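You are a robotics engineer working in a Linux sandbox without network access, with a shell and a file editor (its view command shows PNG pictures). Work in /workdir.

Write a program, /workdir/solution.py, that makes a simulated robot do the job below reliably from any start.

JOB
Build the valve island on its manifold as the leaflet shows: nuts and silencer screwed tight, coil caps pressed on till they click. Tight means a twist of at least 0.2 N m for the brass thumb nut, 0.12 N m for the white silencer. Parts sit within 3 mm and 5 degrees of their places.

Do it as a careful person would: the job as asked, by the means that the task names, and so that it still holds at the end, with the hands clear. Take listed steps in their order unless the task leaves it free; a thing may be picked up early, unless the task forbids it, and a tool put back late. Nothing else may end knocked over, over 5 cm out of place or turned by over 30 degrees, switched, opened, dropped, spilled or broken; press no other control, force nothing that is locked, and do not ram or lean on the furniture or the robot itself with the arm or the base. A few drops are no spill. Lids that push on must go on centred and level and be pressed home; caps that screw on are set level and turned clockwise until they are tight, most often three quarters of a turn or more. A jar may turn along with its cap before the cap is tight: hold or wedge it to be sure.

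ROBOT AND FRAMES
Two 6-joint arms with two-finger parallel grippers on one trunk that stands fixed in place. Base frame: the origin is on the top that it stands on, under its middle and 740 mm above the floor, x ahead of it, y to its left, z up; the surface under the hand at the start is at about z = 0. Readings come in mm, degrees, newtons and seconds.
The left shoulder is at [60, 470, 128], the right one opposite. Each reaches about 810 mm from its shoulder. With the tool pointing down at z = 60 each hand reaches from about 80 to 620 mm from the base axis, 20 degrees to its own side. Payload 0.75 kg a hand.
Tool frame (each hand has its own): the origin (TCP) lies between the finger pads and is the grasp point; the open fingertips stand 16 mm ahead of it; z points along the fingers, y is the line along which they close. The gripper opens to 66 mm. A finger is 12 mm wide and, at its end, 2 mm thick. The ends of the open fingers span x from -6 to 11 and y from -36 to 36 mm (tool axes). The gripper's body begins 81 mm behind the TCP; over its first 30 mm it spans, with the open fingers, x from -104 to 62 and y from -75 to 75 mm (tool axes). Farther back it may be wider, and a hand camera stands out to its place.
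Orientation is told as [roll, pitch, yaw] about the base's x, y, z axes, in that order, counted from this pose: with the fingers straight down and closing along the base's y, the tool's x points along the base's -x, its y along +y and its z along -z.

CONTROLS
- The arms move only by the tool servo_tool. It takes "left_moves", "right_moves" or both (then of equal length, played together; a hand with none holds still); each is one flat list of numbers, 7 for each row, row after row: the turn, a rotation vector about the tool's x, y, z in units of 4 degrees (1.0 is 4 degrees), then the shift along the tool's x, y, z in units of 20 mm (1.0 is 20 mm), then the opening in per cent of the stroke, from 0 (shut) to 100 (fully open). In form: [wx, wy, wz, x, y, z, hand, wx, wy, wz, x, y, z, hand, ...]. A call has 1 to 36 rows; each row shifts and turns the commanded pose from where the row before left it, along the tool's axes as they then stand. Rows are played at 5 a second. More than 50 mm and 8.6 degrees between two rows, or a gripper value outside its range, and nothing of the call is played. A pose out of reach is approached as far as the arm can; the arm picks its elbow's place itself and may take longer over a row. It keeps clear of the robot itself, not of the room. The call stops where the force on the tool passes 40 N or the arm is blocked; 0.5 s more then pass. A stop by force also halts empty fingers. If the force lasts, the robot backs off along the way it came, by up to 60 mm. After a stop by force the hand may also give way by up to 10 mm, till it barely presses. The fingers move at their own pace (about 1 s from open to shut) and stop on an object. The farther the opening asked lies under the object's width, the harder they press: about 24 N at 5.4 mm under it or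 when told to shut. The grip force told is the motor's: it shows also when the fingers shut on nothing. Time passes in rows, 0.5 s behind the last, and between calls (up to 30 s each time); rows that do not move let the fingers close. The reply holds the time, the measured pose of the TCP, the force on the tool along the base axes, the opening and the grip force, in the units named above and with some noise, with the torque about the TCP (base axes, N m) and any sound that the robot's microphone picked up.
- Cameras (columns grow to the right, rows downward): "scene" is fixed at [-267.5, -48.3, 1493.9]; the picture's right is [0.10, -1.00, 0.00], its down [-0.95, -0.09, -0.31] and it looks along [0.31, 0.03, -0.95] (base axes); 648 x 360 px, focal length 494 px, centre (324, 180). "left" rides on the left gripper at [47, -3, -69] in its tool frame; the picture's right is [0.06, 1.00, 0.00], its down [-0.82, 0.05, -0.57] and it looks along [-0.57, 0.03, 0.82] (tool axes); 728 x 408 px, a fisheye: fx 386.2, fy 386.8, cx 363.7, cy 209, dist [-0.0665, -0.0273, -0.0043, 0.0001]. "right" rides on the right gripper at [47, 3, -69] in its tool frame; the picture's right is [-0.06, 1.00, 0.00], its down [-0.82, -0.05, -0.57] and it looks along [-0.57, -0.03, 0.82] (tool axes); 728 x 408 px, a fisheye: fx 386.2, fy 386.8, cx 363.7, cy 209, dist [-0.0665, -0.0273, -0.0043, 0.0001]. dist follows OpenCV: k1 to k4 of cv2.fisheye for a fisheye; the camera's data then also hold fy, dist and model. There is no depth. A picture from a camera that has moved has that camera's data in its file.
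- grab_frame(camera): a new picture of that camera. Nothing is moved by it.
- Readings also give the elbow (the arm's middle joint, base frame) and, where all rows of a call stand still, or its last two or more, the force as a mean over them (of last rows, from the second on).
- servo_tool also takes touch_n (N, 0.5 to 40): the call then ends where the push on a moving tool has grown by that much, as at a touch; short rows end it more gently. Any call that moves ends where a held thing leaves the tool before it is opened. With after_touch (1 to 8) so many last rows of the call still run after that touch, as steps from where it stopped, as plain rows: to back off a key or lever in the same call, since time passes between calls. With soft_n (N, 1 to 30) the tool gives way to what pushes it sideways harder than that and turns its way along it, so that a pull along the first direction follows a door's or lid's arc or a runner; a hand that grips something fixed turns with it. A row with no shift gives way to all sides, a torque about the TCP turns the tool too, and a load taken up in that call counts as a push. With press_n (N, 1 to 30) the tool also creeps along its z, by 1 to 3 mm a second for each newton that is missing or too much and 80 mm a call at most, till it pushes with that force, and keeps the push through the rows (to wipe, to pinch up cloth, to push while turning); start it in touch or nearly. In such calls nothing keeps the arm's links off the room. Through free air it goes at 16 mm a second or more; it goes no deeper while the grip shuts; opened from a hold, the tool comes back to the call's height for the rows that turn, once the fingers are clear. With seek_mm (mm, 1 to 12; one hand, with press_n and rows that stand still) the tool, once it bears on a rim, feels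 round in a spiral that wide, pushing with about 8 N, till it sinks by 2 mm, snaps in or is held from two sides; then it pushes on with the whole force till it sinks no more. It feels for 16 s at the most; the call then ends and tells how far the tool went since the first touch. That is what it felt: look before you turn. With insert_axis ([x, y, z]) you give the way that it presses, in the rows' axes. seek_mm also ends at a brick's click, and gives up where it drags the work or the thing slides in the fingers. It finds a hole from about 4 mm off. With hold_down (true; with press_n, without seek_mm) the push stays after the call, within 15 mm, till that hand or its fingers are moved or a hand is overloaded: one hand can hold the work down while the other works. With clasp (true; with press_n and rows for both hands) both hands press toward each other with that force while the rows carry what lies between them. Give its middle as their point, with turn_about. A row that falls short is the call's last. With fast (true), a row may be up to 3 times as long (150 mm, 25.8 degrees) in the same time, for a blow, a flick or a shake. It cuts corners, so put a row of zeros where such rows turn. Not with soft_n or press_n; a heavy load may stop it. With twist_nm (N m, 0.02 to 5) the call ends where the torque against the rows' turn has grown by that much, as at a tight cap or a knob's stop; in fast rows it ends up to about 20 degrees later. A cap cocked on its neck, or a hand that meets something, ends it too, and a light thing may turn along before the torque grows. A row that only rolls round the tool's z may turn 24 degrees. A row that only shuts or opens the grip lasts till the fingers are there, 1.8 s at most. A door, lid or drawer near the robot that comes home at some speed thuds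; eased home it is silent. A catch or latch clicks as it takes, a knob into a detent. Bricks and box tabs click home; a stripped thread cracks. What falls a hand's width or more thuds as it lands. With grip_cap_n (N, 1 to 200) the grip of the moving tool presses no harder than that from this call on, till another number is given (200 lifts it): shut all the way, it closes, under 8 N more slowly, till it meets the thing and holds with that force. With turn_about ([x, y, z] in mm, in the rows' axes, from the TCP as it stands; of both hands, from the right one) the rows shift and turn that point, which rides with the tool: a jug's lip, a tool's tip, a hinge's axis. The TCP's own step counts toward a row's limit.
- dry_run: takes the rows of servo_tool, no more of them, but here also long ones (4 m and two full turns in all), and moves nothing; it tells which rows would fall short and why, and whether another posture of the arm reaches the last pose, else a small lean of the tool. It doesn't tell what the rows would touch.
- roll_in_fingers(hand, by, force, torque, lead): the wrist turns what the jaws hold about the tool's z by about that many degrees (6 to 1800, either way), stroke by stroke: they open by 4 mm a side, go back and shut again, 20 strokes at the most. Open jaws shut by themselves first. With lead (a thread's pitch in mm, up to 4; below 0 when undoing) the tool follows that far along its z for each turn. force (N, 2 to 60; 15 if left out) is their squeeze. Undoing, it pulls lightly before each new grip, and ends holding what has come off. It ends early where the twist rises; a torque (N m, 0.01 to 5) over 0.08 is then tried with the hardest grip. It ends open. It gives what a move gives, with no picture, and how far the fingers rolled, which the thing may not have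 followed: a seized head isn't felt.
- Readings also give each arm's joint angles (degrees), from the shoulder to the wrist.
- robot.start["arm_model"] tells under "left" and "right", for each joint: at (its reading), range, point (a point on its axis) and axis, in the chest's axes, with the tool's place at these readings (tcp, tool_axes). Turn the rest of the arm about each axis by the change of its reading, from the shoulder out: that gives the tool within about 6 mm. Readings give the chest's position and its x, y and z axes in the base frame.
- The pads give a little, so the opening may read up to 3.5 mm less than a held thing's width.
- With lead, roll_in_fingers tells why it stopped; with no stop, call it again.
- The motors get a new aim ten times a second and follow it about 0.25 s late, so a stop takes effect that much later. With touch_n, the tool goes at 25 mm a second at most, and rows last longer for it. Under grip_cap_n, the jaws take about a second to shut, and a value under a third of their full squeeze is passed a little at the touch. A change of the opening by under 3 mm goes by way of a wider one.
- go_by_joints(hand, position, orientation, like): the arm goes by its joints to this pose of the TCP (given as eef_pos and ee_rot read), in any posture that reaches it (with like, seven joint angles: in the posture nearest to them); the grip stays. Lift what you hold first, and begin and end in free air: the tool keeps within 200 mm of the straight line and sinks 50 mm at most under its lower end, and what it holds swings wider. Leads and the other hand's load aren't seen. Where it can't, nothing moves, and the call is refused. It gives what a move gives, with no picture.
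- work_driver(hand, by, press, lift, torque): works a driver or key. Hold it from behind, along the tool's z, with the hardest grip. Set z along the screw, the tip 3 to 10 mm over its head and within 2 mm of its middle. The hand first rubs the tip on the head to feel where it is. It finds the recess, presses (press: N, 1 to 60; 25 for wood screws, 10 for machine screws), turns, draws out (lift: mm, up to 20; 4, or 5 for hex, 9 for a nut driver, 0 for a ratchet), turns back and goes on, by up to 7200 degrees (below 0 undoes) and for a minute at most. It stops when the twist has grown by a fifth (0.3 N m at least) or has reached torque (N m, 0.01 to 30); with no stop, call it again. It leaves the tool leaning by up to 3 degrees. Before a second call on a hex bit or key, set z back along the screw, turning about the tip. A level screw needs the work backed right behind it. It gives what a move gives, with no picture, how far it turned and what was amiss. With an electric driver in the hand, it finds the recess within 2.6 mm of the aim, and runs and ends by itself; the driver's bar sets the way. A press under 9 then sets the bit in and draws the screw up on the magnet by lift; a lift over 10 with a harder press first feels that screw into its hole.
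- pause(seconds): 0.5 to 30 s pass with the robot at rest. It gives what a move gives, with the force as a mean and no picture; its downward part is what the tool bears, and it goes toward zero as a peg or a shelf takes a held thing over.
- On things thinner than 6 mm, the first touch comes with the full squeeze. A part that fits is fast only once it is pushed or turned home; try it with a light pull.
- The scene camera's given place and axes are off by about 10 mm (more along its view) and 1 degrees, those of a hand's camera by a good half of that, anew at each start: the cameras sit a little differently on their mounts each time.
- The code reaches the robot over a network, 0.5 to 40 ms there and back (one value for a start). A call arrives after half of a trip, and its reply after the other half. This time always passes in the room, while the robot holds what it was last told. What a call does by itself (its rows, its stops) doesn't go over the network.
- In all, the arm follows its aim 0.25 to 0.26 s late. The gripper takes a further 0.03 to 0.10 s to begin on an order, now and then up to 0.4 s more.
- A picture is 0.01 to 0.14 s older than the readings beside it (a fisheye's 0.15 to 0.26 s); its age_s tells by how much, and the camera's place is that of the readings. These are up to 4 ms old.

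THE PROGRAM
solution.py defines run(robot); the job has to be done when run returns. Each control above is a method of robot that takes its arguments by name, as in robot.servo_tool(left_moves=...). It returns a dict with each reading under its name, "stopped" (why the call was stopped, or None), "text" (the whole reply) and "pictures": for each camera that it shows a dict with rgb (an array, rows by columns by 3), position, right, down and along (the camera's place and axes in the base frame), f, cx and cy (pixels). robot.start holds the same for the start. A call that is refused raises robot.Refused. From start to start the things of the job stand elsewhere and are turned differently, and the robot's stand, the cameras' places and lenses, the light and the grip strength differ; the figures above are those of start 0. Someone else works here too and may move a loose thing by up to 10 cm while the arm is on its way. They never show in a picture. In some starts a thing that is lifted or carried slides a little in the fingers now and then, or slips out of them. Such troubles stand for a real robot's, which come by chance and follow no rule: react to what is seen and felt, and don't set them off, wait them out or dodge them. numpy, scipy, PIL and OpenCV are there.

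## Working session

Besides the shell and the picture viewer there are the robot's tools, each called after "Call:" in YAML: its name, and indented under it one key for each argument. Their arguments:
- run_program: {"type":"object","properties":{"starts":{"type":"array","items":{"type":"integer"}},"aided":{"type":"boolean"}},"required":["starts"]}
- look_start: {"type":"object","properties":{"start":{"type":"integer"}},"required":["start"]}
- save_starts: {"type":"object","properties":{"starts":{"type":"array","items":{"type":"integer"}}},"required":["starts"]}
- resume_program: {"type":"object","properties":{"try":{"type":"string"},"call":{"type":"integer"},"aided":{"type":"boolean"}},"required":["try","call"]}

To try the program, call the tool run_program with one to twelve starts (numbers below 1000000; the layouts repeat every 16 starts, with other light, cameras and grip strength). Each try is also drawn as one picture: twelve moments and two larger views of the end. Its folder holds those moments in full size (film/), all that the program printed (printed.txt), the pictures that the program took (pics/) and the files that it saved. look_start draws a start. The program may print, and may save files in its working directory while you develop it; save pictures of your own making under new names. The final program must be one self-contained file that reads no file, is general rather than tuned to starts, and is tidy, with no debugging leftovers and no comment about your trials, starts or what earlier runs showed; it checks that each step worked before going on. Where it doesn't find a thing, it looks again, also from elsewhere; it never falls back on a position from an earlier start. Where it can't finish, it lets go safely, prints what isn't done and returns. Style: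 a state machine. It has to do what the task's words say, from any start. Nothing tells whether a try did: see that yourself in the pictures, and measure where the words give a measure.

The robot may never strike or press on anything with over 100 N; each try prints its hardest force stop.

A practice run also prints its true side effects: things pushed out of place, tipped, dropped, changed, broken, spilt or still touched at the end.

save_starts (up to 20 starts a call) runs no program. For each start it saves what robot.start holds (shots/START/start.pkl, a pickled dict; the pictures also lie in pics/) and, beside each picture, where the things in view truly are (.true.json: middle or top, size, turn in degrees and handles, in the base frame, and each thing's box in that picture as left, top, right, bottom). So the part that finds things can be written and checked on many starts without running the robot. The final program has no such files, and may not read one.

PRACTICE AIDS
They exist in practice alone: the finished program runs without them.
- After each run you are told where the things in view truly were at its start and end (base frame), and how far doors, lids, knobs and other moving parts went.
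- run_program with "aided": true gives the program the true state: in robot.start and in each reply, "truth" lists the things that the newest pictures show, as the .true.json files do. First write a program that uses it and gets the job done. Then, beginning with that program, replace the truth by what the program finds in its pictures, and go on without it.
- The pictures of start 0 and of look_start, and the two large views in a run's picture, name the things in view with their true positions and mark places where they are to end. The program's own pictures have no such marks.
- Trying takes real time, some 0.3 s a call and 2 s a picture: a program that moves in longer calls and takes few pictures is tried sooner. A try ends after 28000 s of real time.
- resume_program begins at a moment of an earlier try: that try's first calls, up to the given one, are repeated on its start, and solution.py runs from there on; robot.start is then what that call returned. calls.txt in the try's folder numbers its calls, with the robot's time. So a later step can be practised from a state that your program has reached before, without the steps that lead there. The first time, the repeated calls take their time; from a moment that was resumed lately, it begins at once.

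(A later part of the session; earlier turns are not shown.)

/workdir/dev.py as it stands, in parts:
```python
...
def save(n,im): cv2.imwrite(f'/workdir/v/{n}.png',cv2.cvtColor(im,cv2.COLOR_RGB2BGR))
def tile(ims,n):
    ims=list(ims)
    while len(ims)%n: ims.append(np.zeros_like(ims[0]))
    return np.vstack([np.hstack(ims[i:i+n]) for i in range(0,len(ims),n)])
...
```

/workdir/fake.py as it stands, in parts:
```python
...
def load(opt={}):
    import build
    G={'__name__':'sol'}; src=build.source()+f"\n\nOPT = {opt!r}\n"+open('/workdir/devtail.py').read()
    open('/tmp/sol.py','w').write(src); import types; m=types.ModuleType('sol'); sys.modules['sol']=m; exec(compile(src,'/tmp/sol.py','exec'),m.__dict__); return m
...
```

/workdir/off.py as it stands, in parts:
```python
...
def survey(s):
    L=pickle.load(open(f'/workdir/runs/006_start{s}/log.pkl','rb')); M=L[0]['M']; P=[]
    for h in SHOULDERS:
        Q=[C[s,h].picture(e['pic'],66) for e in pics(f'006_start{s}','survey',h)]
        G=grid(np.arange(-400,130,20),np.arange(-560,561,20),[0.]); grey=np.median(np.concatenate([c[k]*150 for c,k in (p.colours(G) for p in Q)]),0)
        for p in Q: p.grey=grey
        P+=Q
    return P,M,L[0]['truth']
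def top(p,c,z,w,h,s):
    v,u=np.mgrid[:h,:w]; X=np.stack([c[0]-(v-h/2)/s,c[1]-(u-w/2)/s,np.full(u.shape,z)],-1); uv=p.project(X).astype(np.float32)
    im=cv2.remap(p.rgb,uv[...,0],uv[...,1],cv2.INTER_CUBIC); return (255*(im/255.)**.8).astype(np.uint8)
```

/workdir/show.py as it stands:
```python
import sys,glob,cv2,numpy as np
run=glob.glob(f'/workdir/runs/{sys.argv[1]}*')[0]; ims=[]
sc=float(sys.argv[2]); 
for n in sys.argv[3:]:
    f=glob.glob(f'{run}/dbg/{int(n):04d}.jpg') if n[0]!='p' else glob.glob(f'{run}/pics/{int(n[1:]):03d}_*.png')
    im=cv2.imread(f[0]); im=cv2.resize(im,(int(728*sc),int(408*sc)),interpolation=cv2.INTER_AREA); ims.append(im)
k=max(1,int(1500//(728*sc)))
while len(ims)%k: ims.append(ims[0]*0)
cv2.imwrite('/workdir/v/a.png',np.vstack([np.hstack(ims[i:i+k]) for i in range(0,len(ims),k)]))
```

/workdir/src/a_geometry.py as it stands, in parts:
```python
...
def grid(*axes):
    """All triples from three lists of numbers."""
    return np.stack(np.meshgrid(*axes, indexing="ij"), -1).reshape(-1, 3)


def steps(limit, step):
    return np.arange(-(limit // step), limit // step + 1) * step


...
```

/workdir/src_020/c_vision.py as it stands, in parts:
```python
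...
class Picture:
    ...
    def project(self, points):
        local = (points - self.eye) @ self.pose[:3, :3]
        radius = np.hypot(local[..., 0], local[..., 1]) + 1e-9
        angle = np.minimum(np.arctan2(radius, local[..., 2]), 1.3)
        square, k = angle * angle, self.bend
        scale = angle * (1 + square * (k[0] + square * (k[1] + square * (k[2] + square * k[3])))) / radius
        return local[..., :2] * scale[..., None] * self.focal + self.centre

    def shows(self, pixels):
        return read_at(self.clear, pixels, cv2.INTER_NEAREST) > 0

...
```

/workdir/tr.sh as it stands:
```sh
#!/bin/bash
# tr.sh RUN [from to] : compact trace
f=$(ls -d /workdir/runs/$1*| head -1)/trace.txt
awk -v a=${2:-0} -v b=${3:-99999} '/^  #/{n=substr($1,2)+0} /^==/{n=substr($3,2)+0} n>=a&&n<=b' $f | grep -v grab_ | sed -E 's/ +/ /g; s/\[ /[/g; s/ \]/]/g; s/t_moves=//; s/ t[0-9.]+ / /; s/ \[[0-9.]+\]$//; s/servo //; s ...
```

View /workdir/v/a.png

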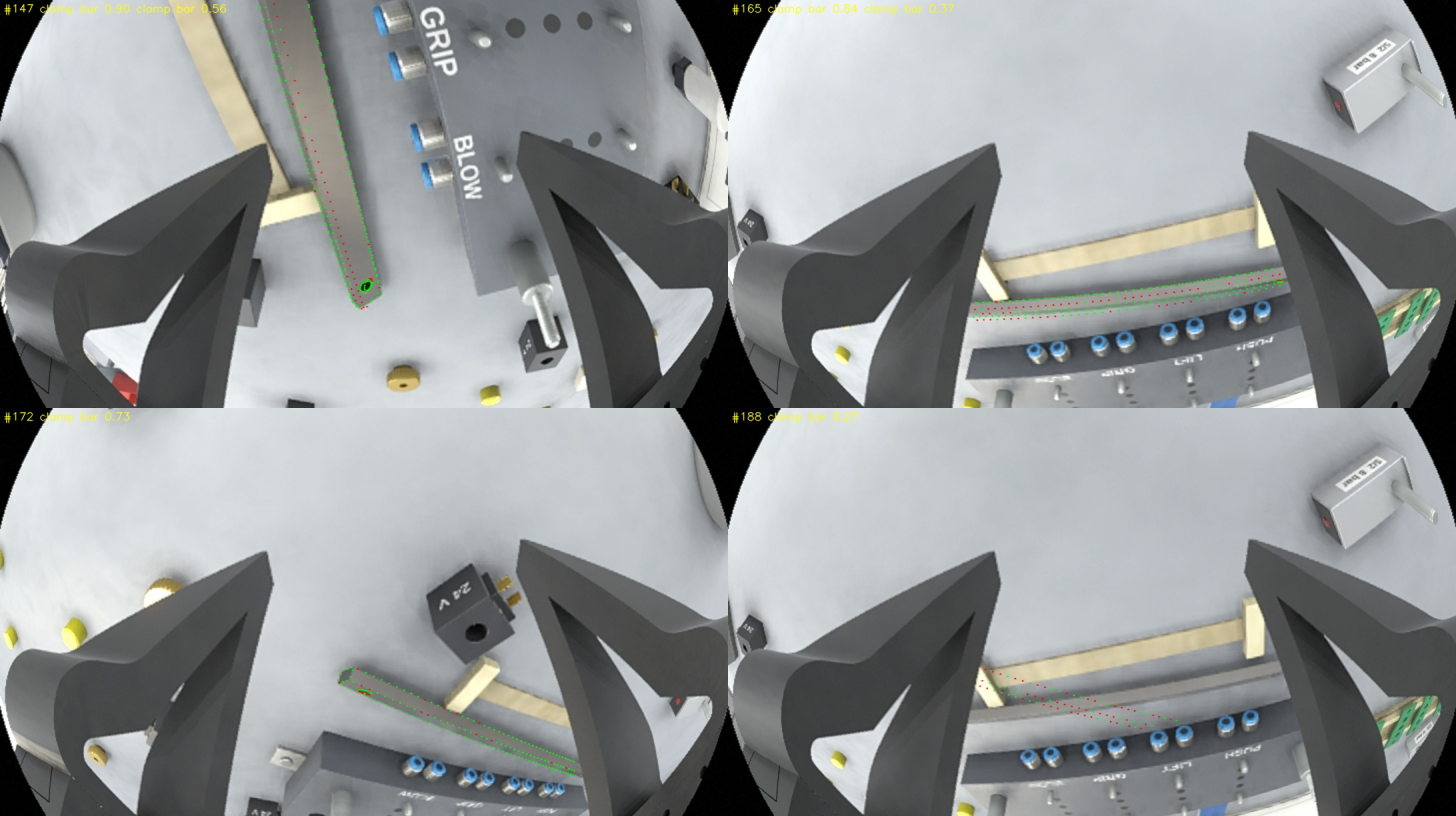

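```bash
cd /workdir && python3 - <<'E'
import pickle,glob,json
d=pickle.load(open('/workdir/v/truth16.pkl','rb'))
for k in d:
    b=[t for t in d[k] if 'bar' in t['name']]; m=[t for t in d[k] if 'manif' in t['name']]
    print(k,[(t['centre'],t['yaw'],t['tilt'],t['foot_top_z']) for t in b],[(t['centre'],t['yaw']) for t in m], sorted({t['name'] for t in d[k]})if k==0 else '')
E
ls shots | tr '\n' ' '; ls shots/0 shots/0/pics; cat off.py fake.py dev.py logs.py t11.py
```

```text
0 [([140.0, -10.0, 10.0], -112.0, 3, [0.0, 21.0])] [] ['black coil', 'blue valve', 'clamp bar', 'green seal plate', 'silver valve', 'yellow coil cap']
1 [([213.0, -17.0, 4.0], -91.0, 0, [0.0, 8.0])] [] 
2 [([232.0, 14.0, 12.0], -88.0, 0, [8.0, 16.0])] [] 
3 [([267.0, 25.0, 10.0], -102.0, 2, [0.0, 19.0])] [] 
4 [([280.0, -28.0, 8.0], -96.0, 33, [0.0, 15.0])] [] 
5 [([254.0, 42.0, 12.0], -95.0, 0, [8.0, 16.0])] [] 
6 [([236.0, 63.0, 12.0], -90.0, 0, [8.0, 16.0])] [] 
7 [([197.0, -6.0, 12.0], -88.0, 0, [8.0, 16.0])] [] 
8 [([257.0, -38.0, 12.0], -89.0, 0, [8.0, 16.0])] [] 
9 [([299.0, -34.0, 4.0], -83.0, 0, [0.0, 8.0])] [] 
10 [([141.0, -53.0, 12.0], -88.0, 0, [8.0, 16.0])] [] 
11 [([281.0, -129.0, 6.0], -72.0, 2, [0.0, 12.0])] [] 
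12 [([201.0, 60.0, 4.0], -82.0, 0, [0.0, 8.0])] [] 
13 [([195.0, -55.0, 12.0], -90.0, 0, [8.0, 16.0])] [] 
14 [([234.0, -50.0, 4.0], -85.0, 0, [0.0, 8.0])] [] 
15 [([224.0, -56.0, 9.0], -81.0, 2, [0.0, 18.0])] [] 
0 1 10 11 12 13 14 15 2 3 4 5 6 7 8 9 shots/0:
pics
start.pkl

shots/0/pics:
000_left.json
000_left.png
000_left.true.json
000_right.json
000_right.png
000_right.true.json
000_scene.json
000_scene.png
000_scene.true.json
from dev import *
from e_plan import *
C=pickle.load(open('/workdir/v/cal.pkl','rb'))
def survey(s):
    L=pickle.load(open(f'/workdir/runs/006_start{s}/log.pkl','rb')); M=L[0]['M']; P=[]
    for h in SHOULDERS:
        Q=[C[s,h].picture(e['pic'],66) for e in pics(f'006_start{s}','survey',h)]
        G=grid(np.arange(-400,130,20),np.arange(-560,561,20),[0.]); grey=np.median(np.concatenate([c[k]*150 for c,k in (p.colours(G) for p in Q)]),0)
        for p in Q: p.grey=grey
        P+=Q
    return P,M,L[0]['truth']
def top(p,c,z,w,h,s):
    v,u=np.mgrid[:h,:w]; X=np.stack([c[0]-(v-h/2)/s,c[1]-(u-w/2)/s,np.full(u.shape,z)],-1); uv=p.project(X).astype(np.float32)
    im=cv2.remap(p.rgb,uv[...,0],uv[...,1],cv2.INTER_CUBIC); return (255*(im/255.)**.8).astype(np.uint8)
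"""kinematic stand-in robot with ideal vision, for logic tests"""
import sys,os,pickle,copy,numpy as np
from scipy.spatial.transform import Rotation
np.set_printoptions(precision=2,suppress=True,linewidth=200)
def load(opt={}):
    import build
    G={'__name__':'sol'}; src=build.source()+f"\n\nOPT = {opt!r}\n"+open('/workdir/devtail.py').read()
    open('/tmp/sol.py','w').write(src); import types; m=types.ModuleType('sol'); sys.modules['sol']=m; exec(compile(src,'/tmp/sol.py','exec'),m.__dict__); return m
class Fake:
    class Refused(Exception): pass
    def __init__(s,m,start):
        s.m=m; s.start=start; s.cmd={h:m.tool_reading(start,h) for h in m.SHOULDERS}; s.w={h:66. for h in s.cmd}; s.t=0; s.held=lambda:0
    def reply(s):
        r=dict(s.start,stopped=None,text='',t=round(s.t,1),pictures={})
        for h,T in s.cmd.items():
            a=s.m.ARM.get(h); q=s.m.joints_for(h,T)
            if a: q=q+a.sag-a.ways*a.FRICTION
            T=s.m.forward(h,q); r[h+'_eef_pos']=T[:3,3].tolist(); r[h+'_ee_rot']=Rotation.from_matrix((T@s.m.DOWN)[:3,:3]).as_euler('xyz',degrees=True).tolist(); r[h+'_width']=round(max(s.w[h],s.held()),1)
        return r
    def servo_tool(s,left_moves=None,right_moves=None,**k):
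        for h,R in (('left',left_moves),('right',right_moves)):
            if R:
                R=np.reshape(R,(-1,7)); assert len(R)<=36
                for r in R:
                    assert np.linalg.norm(r[:3])*4<=(8.6 if r[[0,1,3,4,5]].any() else 24) and np.linalg.norm(r[3:6])*20<=50,r
                    s.cmd[h]=s.cmd[h]@s.m.from_vector(r[:6]*s.m.spread(4,20)); s.w[h]=r[6]*.66; s.t+=.2
        s.t+=.5; return s.reply()
    def go_by_joints(s,hand,position,orientation,like=None):
        s.cmd[hand]=s.m.tool_reading({hand+'_eef_pos':position,hand+'_ee_rot':orientation},hand); return s.reply()
    def dry_run(s,**k): return dict(text='')
    def grab_frame(s,camera): return dict(text='',pictures={camera:s.start['pictures'][camera]})
import sys; sys.path.insert(0,'/workdir/src')
import pickle, time, numpy as np, cv2
np.set_printoptions(precision=2,suppress=True,linewidth=200)
def save(n,im): cv2.imwrite(f'/workdir/v/{n}.png',cv2.cvtColor(im,cv2.COLOR_RGB2BGR))
def tile(ims,n):
    ims=list(ims)
    while len(ims)%n: ims.append(np.zeros_like(ims[0]))
    return np.vstack([np.hstack(ims[i:i+n]) for i in range(0,len(ims),n)])
def pics(run,note=None,h=None):
    return [e for e in pickle.load(open(f'/workdir/runs/{run}/log.pkl','rb')) if e['tag']=='pic' and (note is None or e['note']==note) and (h is None or e['h']==h)]
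def draw(p,things=(),s=1,others=(),mask=False,gamma=.75,text=None):
    im=(255*(p.rgb/255.)**gamma).astype(np.uint8)
    if mask: im[p.clear==0]=im[p.clear==0]*.6+np.array([90,0,90])
    im=cv2.resize(im,None,fx=s,fy=s,interpolation=cv2.INTER_CUBIC)
    for sh,T in things:
        _,uv,n,t=p.edges(sh,T,others)
        if not len(uv): continue
        d,w=p.nearest_edges(uv,n,t,2)
        for u,g in zip(uv,(abs(d)<1)&(w>0)): cv2.circle(im,tuple(np.round(((u+.5)*s-.5)*16).astype(int).tolist()),10,(0,255,0) if g else (255,0,0),-1,cv2.LINE_AA,4)
    if text: cv2.putText(im,text,(5,18),0,.55,(255,255,0),1,cv2.LINE_AA)
    return im
def dv(T):
    from a_geometry import to_vector
    v=to_vector(T); v[:3]*=180/np.pi; return v
def refine(build,g,groups,free=None,reaches=(3,2,2,2),doubt=None,prior=1.):
    """groups: list of dict(views=[picture], pose=, others=, doubt=); shared parameters g"""
    from c_vision import apply,inverse,from_vector,to_vector,spread
    g=dict(g); free=list(free or g); m=len(free); g0=dict(g)
    for G in groups: G.setdefault('about',G['pose'])
    for R in reaches:
        S0=build(g); SS=[[build({**g,k:g[k]+e}) for e in(1e-3,-1e-3)] for k in free]; D=[]
        for G in groups:
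            rows=[]; T=G['pose']
            for p in G['views']:
                P,uv,n,t=p.edges(S0,T,G.get('others',()))
                if len(P)<5: continue
                d,w=p.nearest_edges(uv,n,t,R); pu=np.stack([((p.project(P+.01*a)-uv)*n).sum(1)/.01 for a in T[:3,:3].T],1); K=[]
                for S in SS:
                    k=np.zeros(len(P))
                    for s,e in zip(S,(1e-3,-1e-3)):
                        u2=p.edges(s,T,G.get('others',()))[1]
                        if u2.shape==uv.shape and np.abs(u2-uv).max()<.1: k=((u2-uv)*n).sum(1)/e; break
                    K.append(k)
                rows.append(np.c_[np.cross(apply(inverse(T),P),pu),pu,np.array(K).T,d,w])
            if rows: D.append([G,np.concatenate(rows),np.zeros(6)])
        y=np.zeros(m)
        for s in np.maximum(R/np.arange(2,6),.5):
            A=np.eye(m)/prior**2*.1; b=np.zeros(m); Z=[]
            for G,r,x in D:
                J,K,d,w=r[:,:6],r[:,6:-2],r[:,-2],r[:,-1]; W=np.diag(1/G.get('doubt',spread(5,30))**2); x0=to_vector(inverse(G['about'])@G['pose'])
                ww=w/(1+((d-J@x-K@y)/s)**2)**2/(2*s)**2; Hi=np.linalg.inv(J.T@(J*ww[:,None])+W); B=J.T@(K*ww[:,None]); a=J.T@(ww*d)-W@x0
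                A+=K.T@(K*ww[:,None])-B.T@Hi@B; b+=K.T@(ww*d)-B.T@Hi@a; Z.append((Hi,B,a))
            y=np.linalg.solve(A,b)
            for dd,(Hi,B,a) in zip(D,Z): dd[2]=Hi@(a-B@y)
        for k,dy in zip(free,y): g[k]+=dy
        for G,r,x in D: G['pose']=G['pose']@from_vector(x); G['support']=((np.abs(r[:,-2]-r[:,:6]@x-r[:,6:-2]@y)<1)*np.minimum(2*r[:,-1],1)).mean()
    print({k:(round(float(g[k]),2),round(float(s),2)) for k,s in zip(free,np.sqrt(np.diag(np.linalg.inv(A))))},np.mean([G['support'] for G,_,_ in D]).round(3))
    return g
import pickle,glob,sys,numpy as np
sys.path.insert(0,'/workdir/src')
from a_geometry import *
np.set_printoptions(precision=2,suppress=True,linewidth=220)
def log(run):
    f=open(glob.glob(f'/workdir/runs/{run}*')[0]+'/log.pks','rb'); L=[]
    while True:
        try: L.append(pickle.load(f))
        except EOFError: return L
import cv2,json
def shots(run):
    """call number -> (side, picture data, width)"""
    d=glob.glob(f'/workdir/runs/{run}*')[0]; F=sorted(f for f in glob.glob(d+'/pics/*.png')); out={}; w={}
    J={f:json.load(open(f[:-3]+'json')) for f in F}; used=set()
    for n,name,kw,r,A in log(run):
        for h in SHOULDERS: w[h]=r.get(h+'_width',w.get(h))
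        if name=='grab_frame':
            h=kw['camera']; p=dict(r['pictures'][h])
            c=[f for f in F if f not in used and f.endswith(h+'.png') and '/000_' not in f and np.abs(np.array(J[f].get('position',J[f].get('pos',[0,0,0])))-p['position']).max()<.11]
            if c: used.add(c[0]); p['rgb']=cv2.imread(c[0])[...,::-1].copy(); out[n]=h,p,w[h]
    return out
from logs import *
from dev import *
from c_vision import *
import fake,re
m=fake.load(); m.REC[:]=[None]
def job_of(run,call): return m._U(open(glob.glob(f'/workdir/runs/{run}*')[0]+f'/st/{call:04d}.pkl','rb')).load()[0]
def views(run,call,what):
    """pictures of a run with the best fitted pose of that kind, from the trace"""
    job=job_of(run,call); S=shots(run); out={}; n=0
    for l in open(glob.glob(f'/workdir/runs/{run}*')[0]+'/trace.txt'):
        if l.startswith('  #'): n=int(l.split()[0][1:])
        x=re.match(r'\s+fit '+what+r' s([\d.]+) n\d+ at \[([^]]*)\] tilt ([\d.]+)',l)
        if x and n in S and n>=call:
            v=list(map(float,x[2].split())); s=float(x[1])-.05*float(x[3])
            if n not in out or out[n][0]<s:
                h,d,w=S[n]; cal=next(a for a in job.arms if a.side==h).calibration
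                out[n]=s,cal.picture(d,w),shift(*v[:3])@turn(2,v[3]*DEG)
    return out
def crop(p,sh,T,c=(0,0,8),s=4,r=150):
    im=draw(p,[(sh,T)] if sh else [],s); u=(p.project(apply(T,c))*s).astype(int); y=np.clip(u[1]-r,0,408*s-2*r); x=np.clip(u[0]-r,0,728*s-2*r); return im[y:y+2*r,x:x+2*r]
if __name__=='__main__':
    V=views('014_start1',69,'brass nut'); print({k:round(v[0],2) for k,v in V.items()})
    save('a',tile([crop(p,None,T,s=3,r=180) for s,p,T in V.values()][:8],4))
```

```bash
cd /workdir && cat > t24.py <<'E'
from off import *
ims=[]
for s in range(12):
    P,M,T=survey(s)
    c=(-110,0)
    # best picture: nearest to the place
    p=min(P,key=lambda p:np.linalg.norm(p.eye-(-110,0,0))+1000*(1-p.shows(p.project(grid(np.arange(-180,-40,20),steps(150,20),[8]))).mean()))
    im=top(p,c,8,400*1.2//1,220*1.2//1,1.2) if 0 else top(p,c,8,480,270,1.2)
    cv2.putText(im,str(s),(5,20),0,.7,(255,0,0),2); ims.append(im)
save('a',tile(ims,3))
E
timeout 200 python3 t24.py
```

```text
(no output)
```

View /workdir/v/a.png

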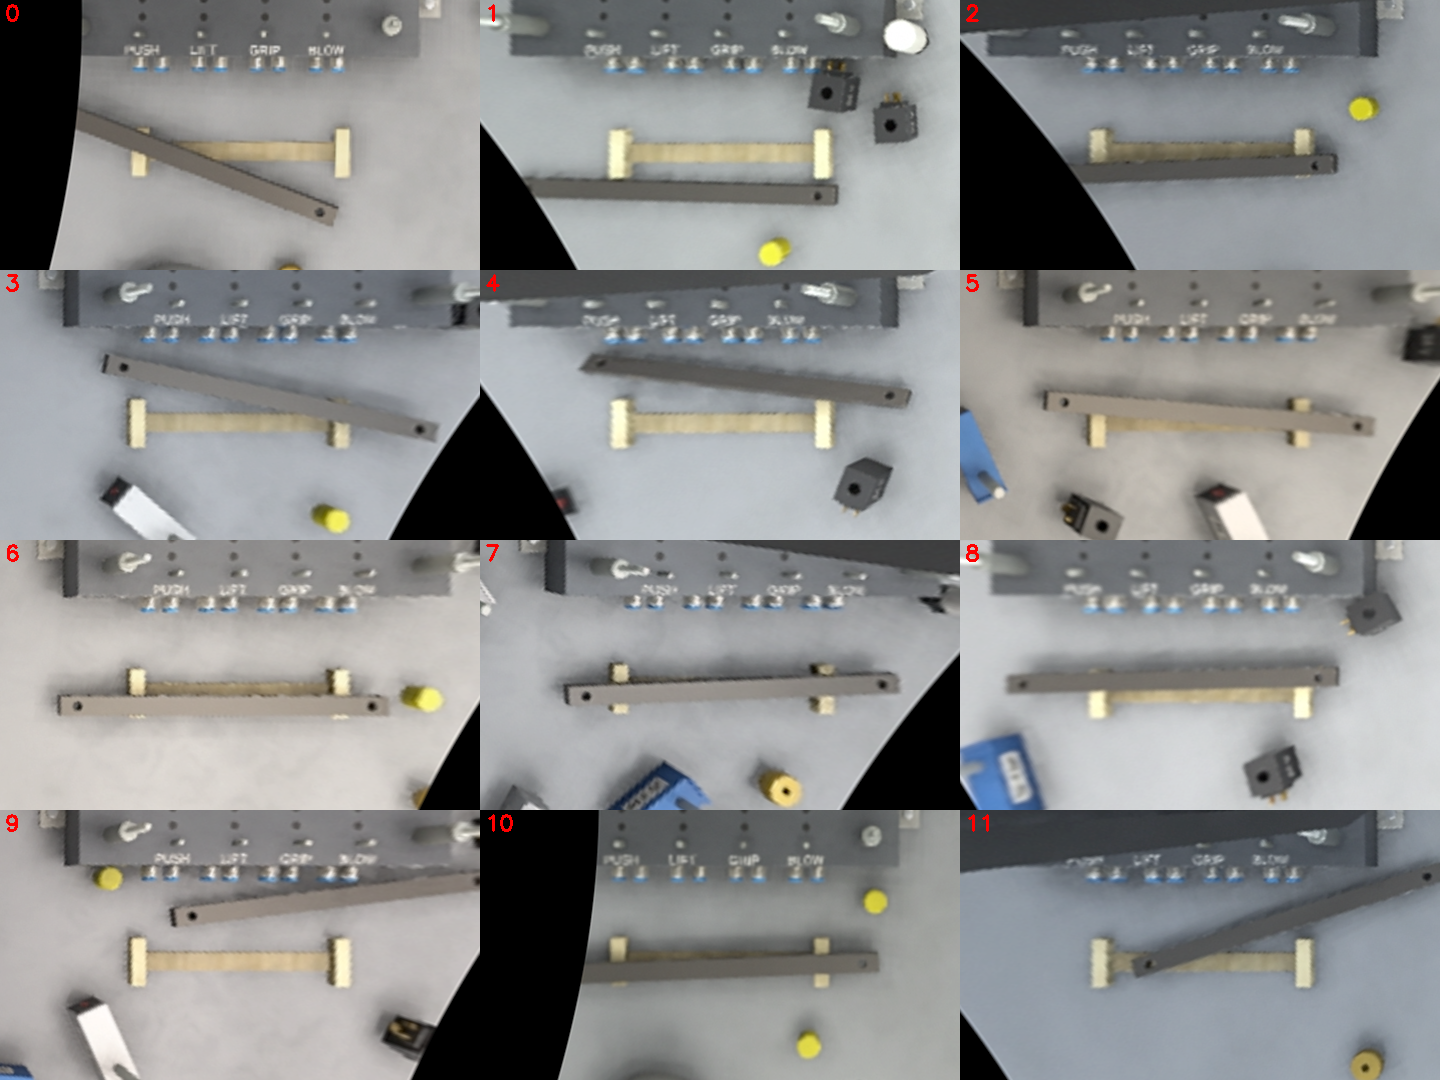

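```bash
cd /workdir && W=260 ./tr.sh 021_start9 100 122 | grep -v "fit clamp" | head -40;  W=200 ./tr.sh 021_start20 141 184 | grep -v "fit group" | head -90; ls runs/021_start9/dbg | tr '\n' ' '
```

```text
 found seal plate [59. 393. 14. -0.] [60. 329. 14. -1.] [58. 281. 18. -0.] [57. 227. 19. 0.] 1.6s
 found blue valve [-224. 212. 1. 85.] [-93. 263. 1. -96.] 1.9s
 found coil cap [23. -286. -1. 0.] [119. -452. -0. 0.] [-56. 111. -0. 0.] [192. -378. 1. 0.] 1.6s
 found brass nut [-136. -235. 0. -0.] [-35. -303. 0. 0.] 1.5s
 found clamp bar [-72. -77. 1. 97.] 5.0s
 found coil [-174. -340. 2. -82.] [-16. -216. 1. -87.] [-189. -142. 1. -123.] [176. -297. 1. 105.] 9.7s
 found silencer [-119. -429. 2. 0.] 1.5s
 found silver valve [-193. 117. -1. -156.] [-58. 431. 1. -44.] 5.3s
== choose @100 clamp bar[-22. 0.] part 
 #101 dry_r r 12 ['every row is in reach']
== approach @101 clamp bar[-22. 0.] part [-71.83 -77.22 0.83 97.15]
 #102 r 2 [-129.2 -153.8 285.1] e[2.1 1. -4.] w66.3 g0.1 F[0.6, -0.4, -0.1] T0.03
 #103 r 15 [-120.5 -282.1 80.5] e[0.2 -0.1 -0.6] w66.3 g0.1 F[0.4, 0.2, 2.0] T-0.04
 #105 r 2 [-121.1 -281.2 98.] e[-0.3 0.8 2.] w66.3 g0.0 F[0.4, 0.6, -3.6] T0.02
 #106 r 9 [-70. -166. 61.8] e[0.7 -0.6 -0.5] w66.3 g0.1 F[0.2, 0.8, 2.0] T0.05
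== pick @107 clamp bar[-22. 0.] part [-71.02 -78.9 0.31 97.02]
 #108 r 2 [-70.3 -166.2 60.9] e[0.4 -0.8 -1.4] w66.3 g0.0 F[1.2, -0.4, 1.7] T0.03
 #109 r 3 [-62.2 -154.5 38.] e[-2.2 -4.7 -4.3] w46.0 g0.0 F[-2.8, -4.9, 0.6] T0.00
 #110 r 8 [-58.9 -149.6 28.7] e[0.9 0.4 -0.6] w46.0 g0.1 F[-2.0, -2.1, 2.1] T-0.00
 landed [-59.79 -149.95 29.31] [-0.14 0.39 -0.01 -0.79 -0.6 0.59] sag [-0.05 1.11 0.7 -0.03 0.24 0.01]
 #111 r 5 [-57.8 -146.6 19.3] e[1.9 3.3 2.5] w46.0 g0.0 F[0.9, 1.1, 1.6] T0.03
 #112 r 4 p_cap_n=200 [-56. -147.4 19.1] e[1.8 -0.8 -0.2] w24.5 g20.5 F[-2.3, -6.0, -0.9] T0.22
 #113 r 6 [-56. -143.6 46.4] e[1.8 3.1 2.1] w0.1 g14.2 F[-0.1, 0.6, 1.5] T-0.02 ['stopped in row 6 (right hand): the held thing left the tool; the commanded pose is now the measured one']
 #114 go_by r [-55.4 -143.2 47.1] e[0.6 0.4 0.7] w0.1 g14.4 F[-1.9, -2.2, -1.2] T0.01
!! pick Trouble('stopped in row 6 (right hand): the held thing left the tool; the commanded pose is now the measured one')
== recover @114 clamp bar[-22. 0.] part [-71.02 -78.9 0.31 97.02]
 #115 r 3 [-55.2 -142.5 47.1] e[0.8 1.1 0.7] w8.0 g0.0 F[-0.5, -0.2, -1.7] T-0.02
 #116 r 8 [-55.6 -142.4 89.2] e[0.3 1.2 2.8] w8.0 g0.2 F[1.4, 1.5, -3.5] T0.03
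== search @116 clamp bar[-22. 0.] part [-21.42 -86.19 0. 59.33]
 #117 r 2 [-56.2 -142.9 99.3] e[-0.2 0.7 2.8] w8.0 g0.1 F[0.6, 0.3, -3.4] T0.06
 #118 r 14 [-146.4 -27.7 102.1] e[-0.9 2.5 1.5] w65.9 g0.1 F[-3.1, -7.5, -1.5] T0.00
 #120 r 2 [-146.4 -27.6 102.2] e[-0.9 2.6 1.6] w65.9 g0.0 F[-2.7, -7.3, -1.6] T-0.01
 #121 r 24 [59.7 -198.1 101.9] e[1.7 -1.4 1.3] w65.9 g0.1 F[-5.3, -5.6, -1.0] T-0.06
 found silver valve [141. -36. -1. -120.] 6.6s
== choose @141 clamp bar[-22. 0.] part 
 #142 dry_r r 12 ['every row is in reach']
== approach @142 clamp bar[-22. 0.] part [-89.87 -21.7 2.68 83.63]
 #143 l 2 [-101.2 135.6 271.7] e[-0.1 -1.3 -3.9] w66.2 g0.0 F[-1.4, 3.9, -2.2] T0.03
 #144 l 12 [-95.5 418.6 274.] e[0.4 1.7 3.4] w66.2 g0.0 F[4.2, -0.9, 2.1] T0.00
 #145 r 2 [-111.2 -408.4 275.] e[-4.3 -2.1 2.7] w65.4 g0.1 F[1.1, 0.5, 0.0] T-0.01
 #146 r 17 [-115.1 -202.7 40.] e[-0.1 -0.2 -2.9] w65.4 g0.0 F[1.1, 0.3, 2.5] T-0.01
 #148 r 5 [-115.6 -203.5 95.5] e[-0.7 -0.9 -0.5] w65.4 g0.0 F[0.6, 0.2, -3.9] T0.03
 #149 r 10 [-93.4 -45.1 59.7] e[-0.9 0.2 -1.7] w65.4 g0.1 F[0.2, 0.3, 2.3] T-0.01
 fit clamp bar s0.63 n211 at [-86.93 -28.79 8.02 83.35] tilt 0.6 d [0.05 0.37 -0.28 -0.71 0.05 1.35]
 fit clamp bar s0.52 n261 at [-84.77 -12.38 -0.76 83.49] tilt 3.2 d [-0.23 -0.24 -0.12 0.85 -0.28 0.52]
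 fit clamp bar s0.45 n253 at [-83.99 -26.8 5.75 83.35] tilt 26.6 d [0.85 -0.27 -0.45 1.57 -0.05 -1.6]
 fit clamp bar s0.46 n262 at [-81.97 -10.85 -2.57 83.36] tilt 29.4 d [-1.81 0.05 -0.25 2.59 -0.05 -2.1]
 fit clamp bar s0.45 n252 at [-87.76 -26.72 6.19 83.37] tilt 29.2 d [0.65 -0.28 -0.14 1.24 -1.15 -0.49]
 fit clamp bar s0.46 n261 at [-85.97 -14.04 -1.39 83.55] tilt 28.6 d [-0.13 -0.04 -0.05 -0.96 -1.25 0.1]
== pick @150 clamp bar[-22. 0.] part [-86.93 -28.79 8.02 83.35]
 #151 r 2 [-93.9 -45.6 58.7] e[-1.4 -0.3 -2.7] w65.4 g0.0 F[0.0, 1.0, 2.0] T-0.02
 #152 r 3 [-88.7 -30. 48.3] e[-1.9 -2.3 -2.8] w25.6 g0.1 F[-2.6, -5.2, 0.1] T-0.01
 #153 r 8 [-85.7 -27.1 38.3] e[1. 0.6 0.1] w25.6 g0.0 F[1.4, 0.7, 2.7] T-0.02
 landed [-86.8 -27.63 38.17] [0.15 0.04 -0.26 -0.65 -1. 0.01] sag [-0.06 1.12 0.07 -0.19 0.48 -0.06]
 #154 r 5 [-87.2 -27.2 24.8] e[-0.4 0.4 -0.9] w25.6 g0.0 F[0.6, 0.9, 1.6] T0.01
 #155 r 4 p_cap_n=200 [-88. -26.6 24.3] e[-0.8 0.6 -0.5] w15.4 g29.7 F[0.2, -0.1, -0.5] T-0.03
 #156 r 6 [-89. -28.4 43.] e[-1.9 -1.1 -6.7] w15.4 g29.9 F[-0.1, 0.1, -6.4] T-0.01
== mount @156 clamp bar[-22. 0.] part [-86.93 -28.79 8.02 83.35]
 #157 r 8 [-21.4 0.1 106.5] e[0.5 -1.9 -6.7] w15.4 g29.5 F[-3.6, -5.9, 0.6] T-0.01
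 fit clamp bar s0.48 n90 at [-20.61 -1.9 89.86 89.85] tilt 0.5 d [0.01 0.14 -0.06 -0.16 -0.56 -0.43]
 fit clamp bar s0.47 n91 at [-20.53 1.23 91.04 89.98] tilt 2.4 d [0.02 0.18 0.06 -0.21 -0.62 -0.55]
 fit clamp bar s0.35 n91 at [-20.93 3.43 93.98 89.72] tilt 4.3 d [0.02 0.09 -0.21 -0.12 -0.2 -0.87]
 #159 r 8 [-20.7 3.6 106.6] e[1.2 1.5 5.5] w15.4 g29.9 F[0.7, 0.8, 11.5] T0.03
 #160 r 9 [-20.9 3.9 106.6] e[1. 1.8 5.5] w15.4 g30.1 F[2.7, 2.0, 14.0] T0.02
 #161 r 9 [-21.2 3.2 106.3] e[0.7 1.1 5.2] w15.4 g29.9 F[1.0, 0.3, 13.5] T0.01
 #162 r 9 [-21.3 3.9 106.4] e[0.6 1.8 5.3] w15.4 g30.0 F[2.3, 1.4, 13.2] T-0.04
 landed [-22. 2.19 101.1] [0.28 -0.62 -0. -2.63 -0.7 -4.86] sag [-0.22 1.23 -0.1 0.02 0.54 -0.15]
 #163 r 3 [-20.6 5. 106.] e[1.4 2.8 11.9] w15.4 g30.1 F[0.3, -0.4, 18.0] T-0.01
 fit clamp bar s0.47 n90 at [-19.6 3.32 88.96 89.83] tilt 1.4 d [-0. 0.12 -0.02 -0.19 0.01 -0.33]
 fit clamp bar s0.48 n93 at [-19.45 9.84 92.03 90.01] tilt 2.7 d [0. -0.02 0.21 0.05 -0.16 -0.07]
 fit clamp bar s0.49 n91 at [-19.34 8.75 94.91 90.09] tilt 4.9 d [0.01 0.15 0.31 -0.15 -0.31 -0.66]
 #165 r 4 [-21.5 1.1 111.5] e[0.5 -1.1 0.6] w15.4 g30.4 F[-2.5, -2.5, -4.4] T-0.01
 fit clamp bar s0.45 n89 at [-20.83 -0.9 94.05 89.94] tilt 0.4 d [-0. 0.18 0. -0.24 0.02 -0.43]
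 fit clamp bar s0.50 n90 at [-21.2 3.5 87.59 89.84] tilt 1.8 d [-0. 0.06 -0.11 -0.01 0.41 -0.48]
 fit clamp bar s0.38 n91 at [-21.06 4.37 102.42 89.81] tilt 6.3 d [0. 0.17 -0.09 -0.12 0.21 -0.28]
 #167 r 8 [-20.4 3.9 106.1] e[1.1 1.5 4.2] w15.4 g30.3 F[2.3, 2.3, 14.7] T0.04
 #168 r 9 [-21.2 4.8 105.8] e[0.3 2.4 4.] w15.4 g30.6 F[2.4, 0.2, 15.0] T-0.00
 #169 r 9 [-21.3 4.7 105.6] e[0.2 2.3 3.8] w15.4 g29.7 F[1.7, 1.3, 14.6] T0.02
 #170 r 9 [-21.1 5.4 105.4] e[0.4 3. 3.5] w15.4 g29.7 F[0.9, 1.7, 15.2] T-0.04
 landed [-21.58 2.44 101.87] [0.38 -0.42 0.01 -3.57 -0.48 -2.89] sag [-0.26 1.1 -0.33 0.12 0.5 -0.25]
 #171 r 3 [-21.1 5.3 105.2] e[0.5 2.9 10.4] w15.4 g30.0 F[-0.3, -1.4, 16.5] T-0.04
 fit clamp bar s0.44 n89 at [-20.01 3.21 87.04 89.9] tilt 1.1 d [0. 0.22 0.08 -0.25 0.04 -0.53]
 fit clamp bar s0.53 n90 at [-20.35 8.98 80.7 89.79] tilt 2.9 d [-0.01 0.25 -0.05 -0.21 0.47 -0.82]
 fit clamp bar s0.45 n90 at [-20.36 7.97 82.99 89.78] tilt 1.3 d [0.01 -0.04 -0.04 0.1 0.45 -0.48]
 #173 r 5 [-23.8 1.7 113.7] e[-2.3 -0.8 -4.7] w15.4 g29.7 F[-2.7, -3.5, -6.5] T-0.04
 fit clamp bar s0.66 n90 at [-23.65 5.12 89.09 89.93] tilt 1.5 d [0.01 0.02 -0.03 0.32 0.04 -0.18]
 fit clamp bar s0.66 n92 at [-23.68 6.37 88.93 89.94] tilt 1.3 d [0.01 0.19 -0.02 0.17 0.07 -0.58]
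 fit clamp bar s0.51 n89 at [-23.8 3.11 87.76 89.75] tilt 3.3 d [-0. 0.22 -0.2 -0.21 0.19 -0.6]
 #175 r 8 [-22.2 -2.1 101.7] e[-0.9 -0. -7.5] w15.4 g29.9 F[0.3, 1.3, 0.5] T0.01
 #176 r 9 [-21.3 -2. 105.] e[-0. 0.1 -4.2] w15.4 g29.9 F[1.1, 2.0, 0.7] T0.03
 landed [-21.31 -2.08 109.23] [-0.2 0.38 0.16 0.6 -0.03 4.16] sag [-0.22 1.58 -0.34 0.14 0.54 -0.23]
 #177 r 3 [-21.6 -2. 99.1] e[-0.3 0. -3.1] w15.4 g30.2 F[0.3, 0.2, -0.3] T0.00
 #178 r 4 [-22.2 -1.9 91.8] e[-0.9 0.2 -2.4] w15.4 g30.0 F[0.3, 1.7, -0.4] T-0.02
 #179 r 4 [-21.9 -2.3 83.9] e[-0.7 -0.2 -2.3] w15.4 g29.5 F[-0.2, 0.1, 0.7] T0.01
 #180 r 3 [-21.6 -2.3 81.5] e[-0.3 -0.2 -0.2] w15.4 g30.1 F[0.9, 1.0, 7.2] T0.04
 #181 r 1 [-21.7 -2.2 81.5] e[-0.1 0.1 -0.] w15.4 g30.2 F[-2.6, -3.9, -3.0] T-0.02
 #182 r 3 [-21.8 -2.2 81.7] e[-0.2 0. 0.2] w24.6 g0.0 F[-3.2, -4.8, -0.7] T0.01
 #183 r 5 [-21.3 -3. 97.5] e[0.4 -0.9 -3.5] w24.6 g0.1 F[1.1, 0.5, -2.6] T0.02
== check @183 clamp bar[-22. 0.] part [-21.58 0.1 56.86 89.99]
 fit clamp bar s0.67 n86 at [-21.7 0.37 58.84 90.01] tilt 0.0 d [-0.03 -0.03 0.04 0.1 0.25 0.01]
 fit clamp bar s0.67 n82 at [-21.69 1.73 59.95 90.01] tilt 0.6 d [-0.03 0.6 0.04 -0.03 0.24 -0.39]
== choose @184 part 
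== finish @184 part 
0016.jpg 0019.jpg 0022.jpg 0025.jpg 0028.jpg 0031.jpg 0034.jpg 0042.jpg 0045.jpg 0048.jpg 0051.jpg 0054.jpg 0057.jpg 0060.jpg 0107.jpg 0125.jpg 0204.jpg 0213.jpg 0296.jpg 0305.jpg 0382.jpg 0391.jpg 0544.jpg 0553.jpg 
```

```bash
cd /workdir && ls runs/021_start20/dbg | tr '\n' ' '; python3 show.py 021_start20 1.0 150 158 174 184; python3 st.py 020 400 | grep -E "start|bar"; python3 st.py 017 400 | grep -E "start|bar"
```

```text
0016.jpg 0019.jpg 0022.jpg 0025.jpg 0028.jpg 0031.jpg 0034.jpg 0037.jpg 0045.jpg 0048.jpg 0051.jpg 0054.jpg 0057.jpg 0060.jpg 0063.jpg 0150.jpg 0158.jpg 0164.jpg 0166.jpg 0172.jpg 0174.jpg 0184.jpg 020_start16
 @364 bar: A 0.90 P M 0.92 C 0.90
020_start18
 @344 bar: A 0.93 P M !!stopped in row 1 (left hand): the held  RECOVER SEARCH
 @371 bar: A 0.82 P M 0.92 C 0.97
020_start19
 @260 bar: A 0.68 P M 0.96 C 0.87
020_start21
 @262 bar: A 0.89 P M 0.98 C 0.89
020_start22
 @299 bar: A 0.86 P M 0.86 C 0.88
020_start23
 @350 bar: A 0.78 P M 0.93 C 0.89
017_start1
 @332 bar: A 0.81 P M 0.96 C 0.87
017_start2
017_start5
 @255 bar: A 0.74 P M 0.94 C 0.96
017_start6
 @258 bar: A 0.96 P M 0.94 C 0.93
```

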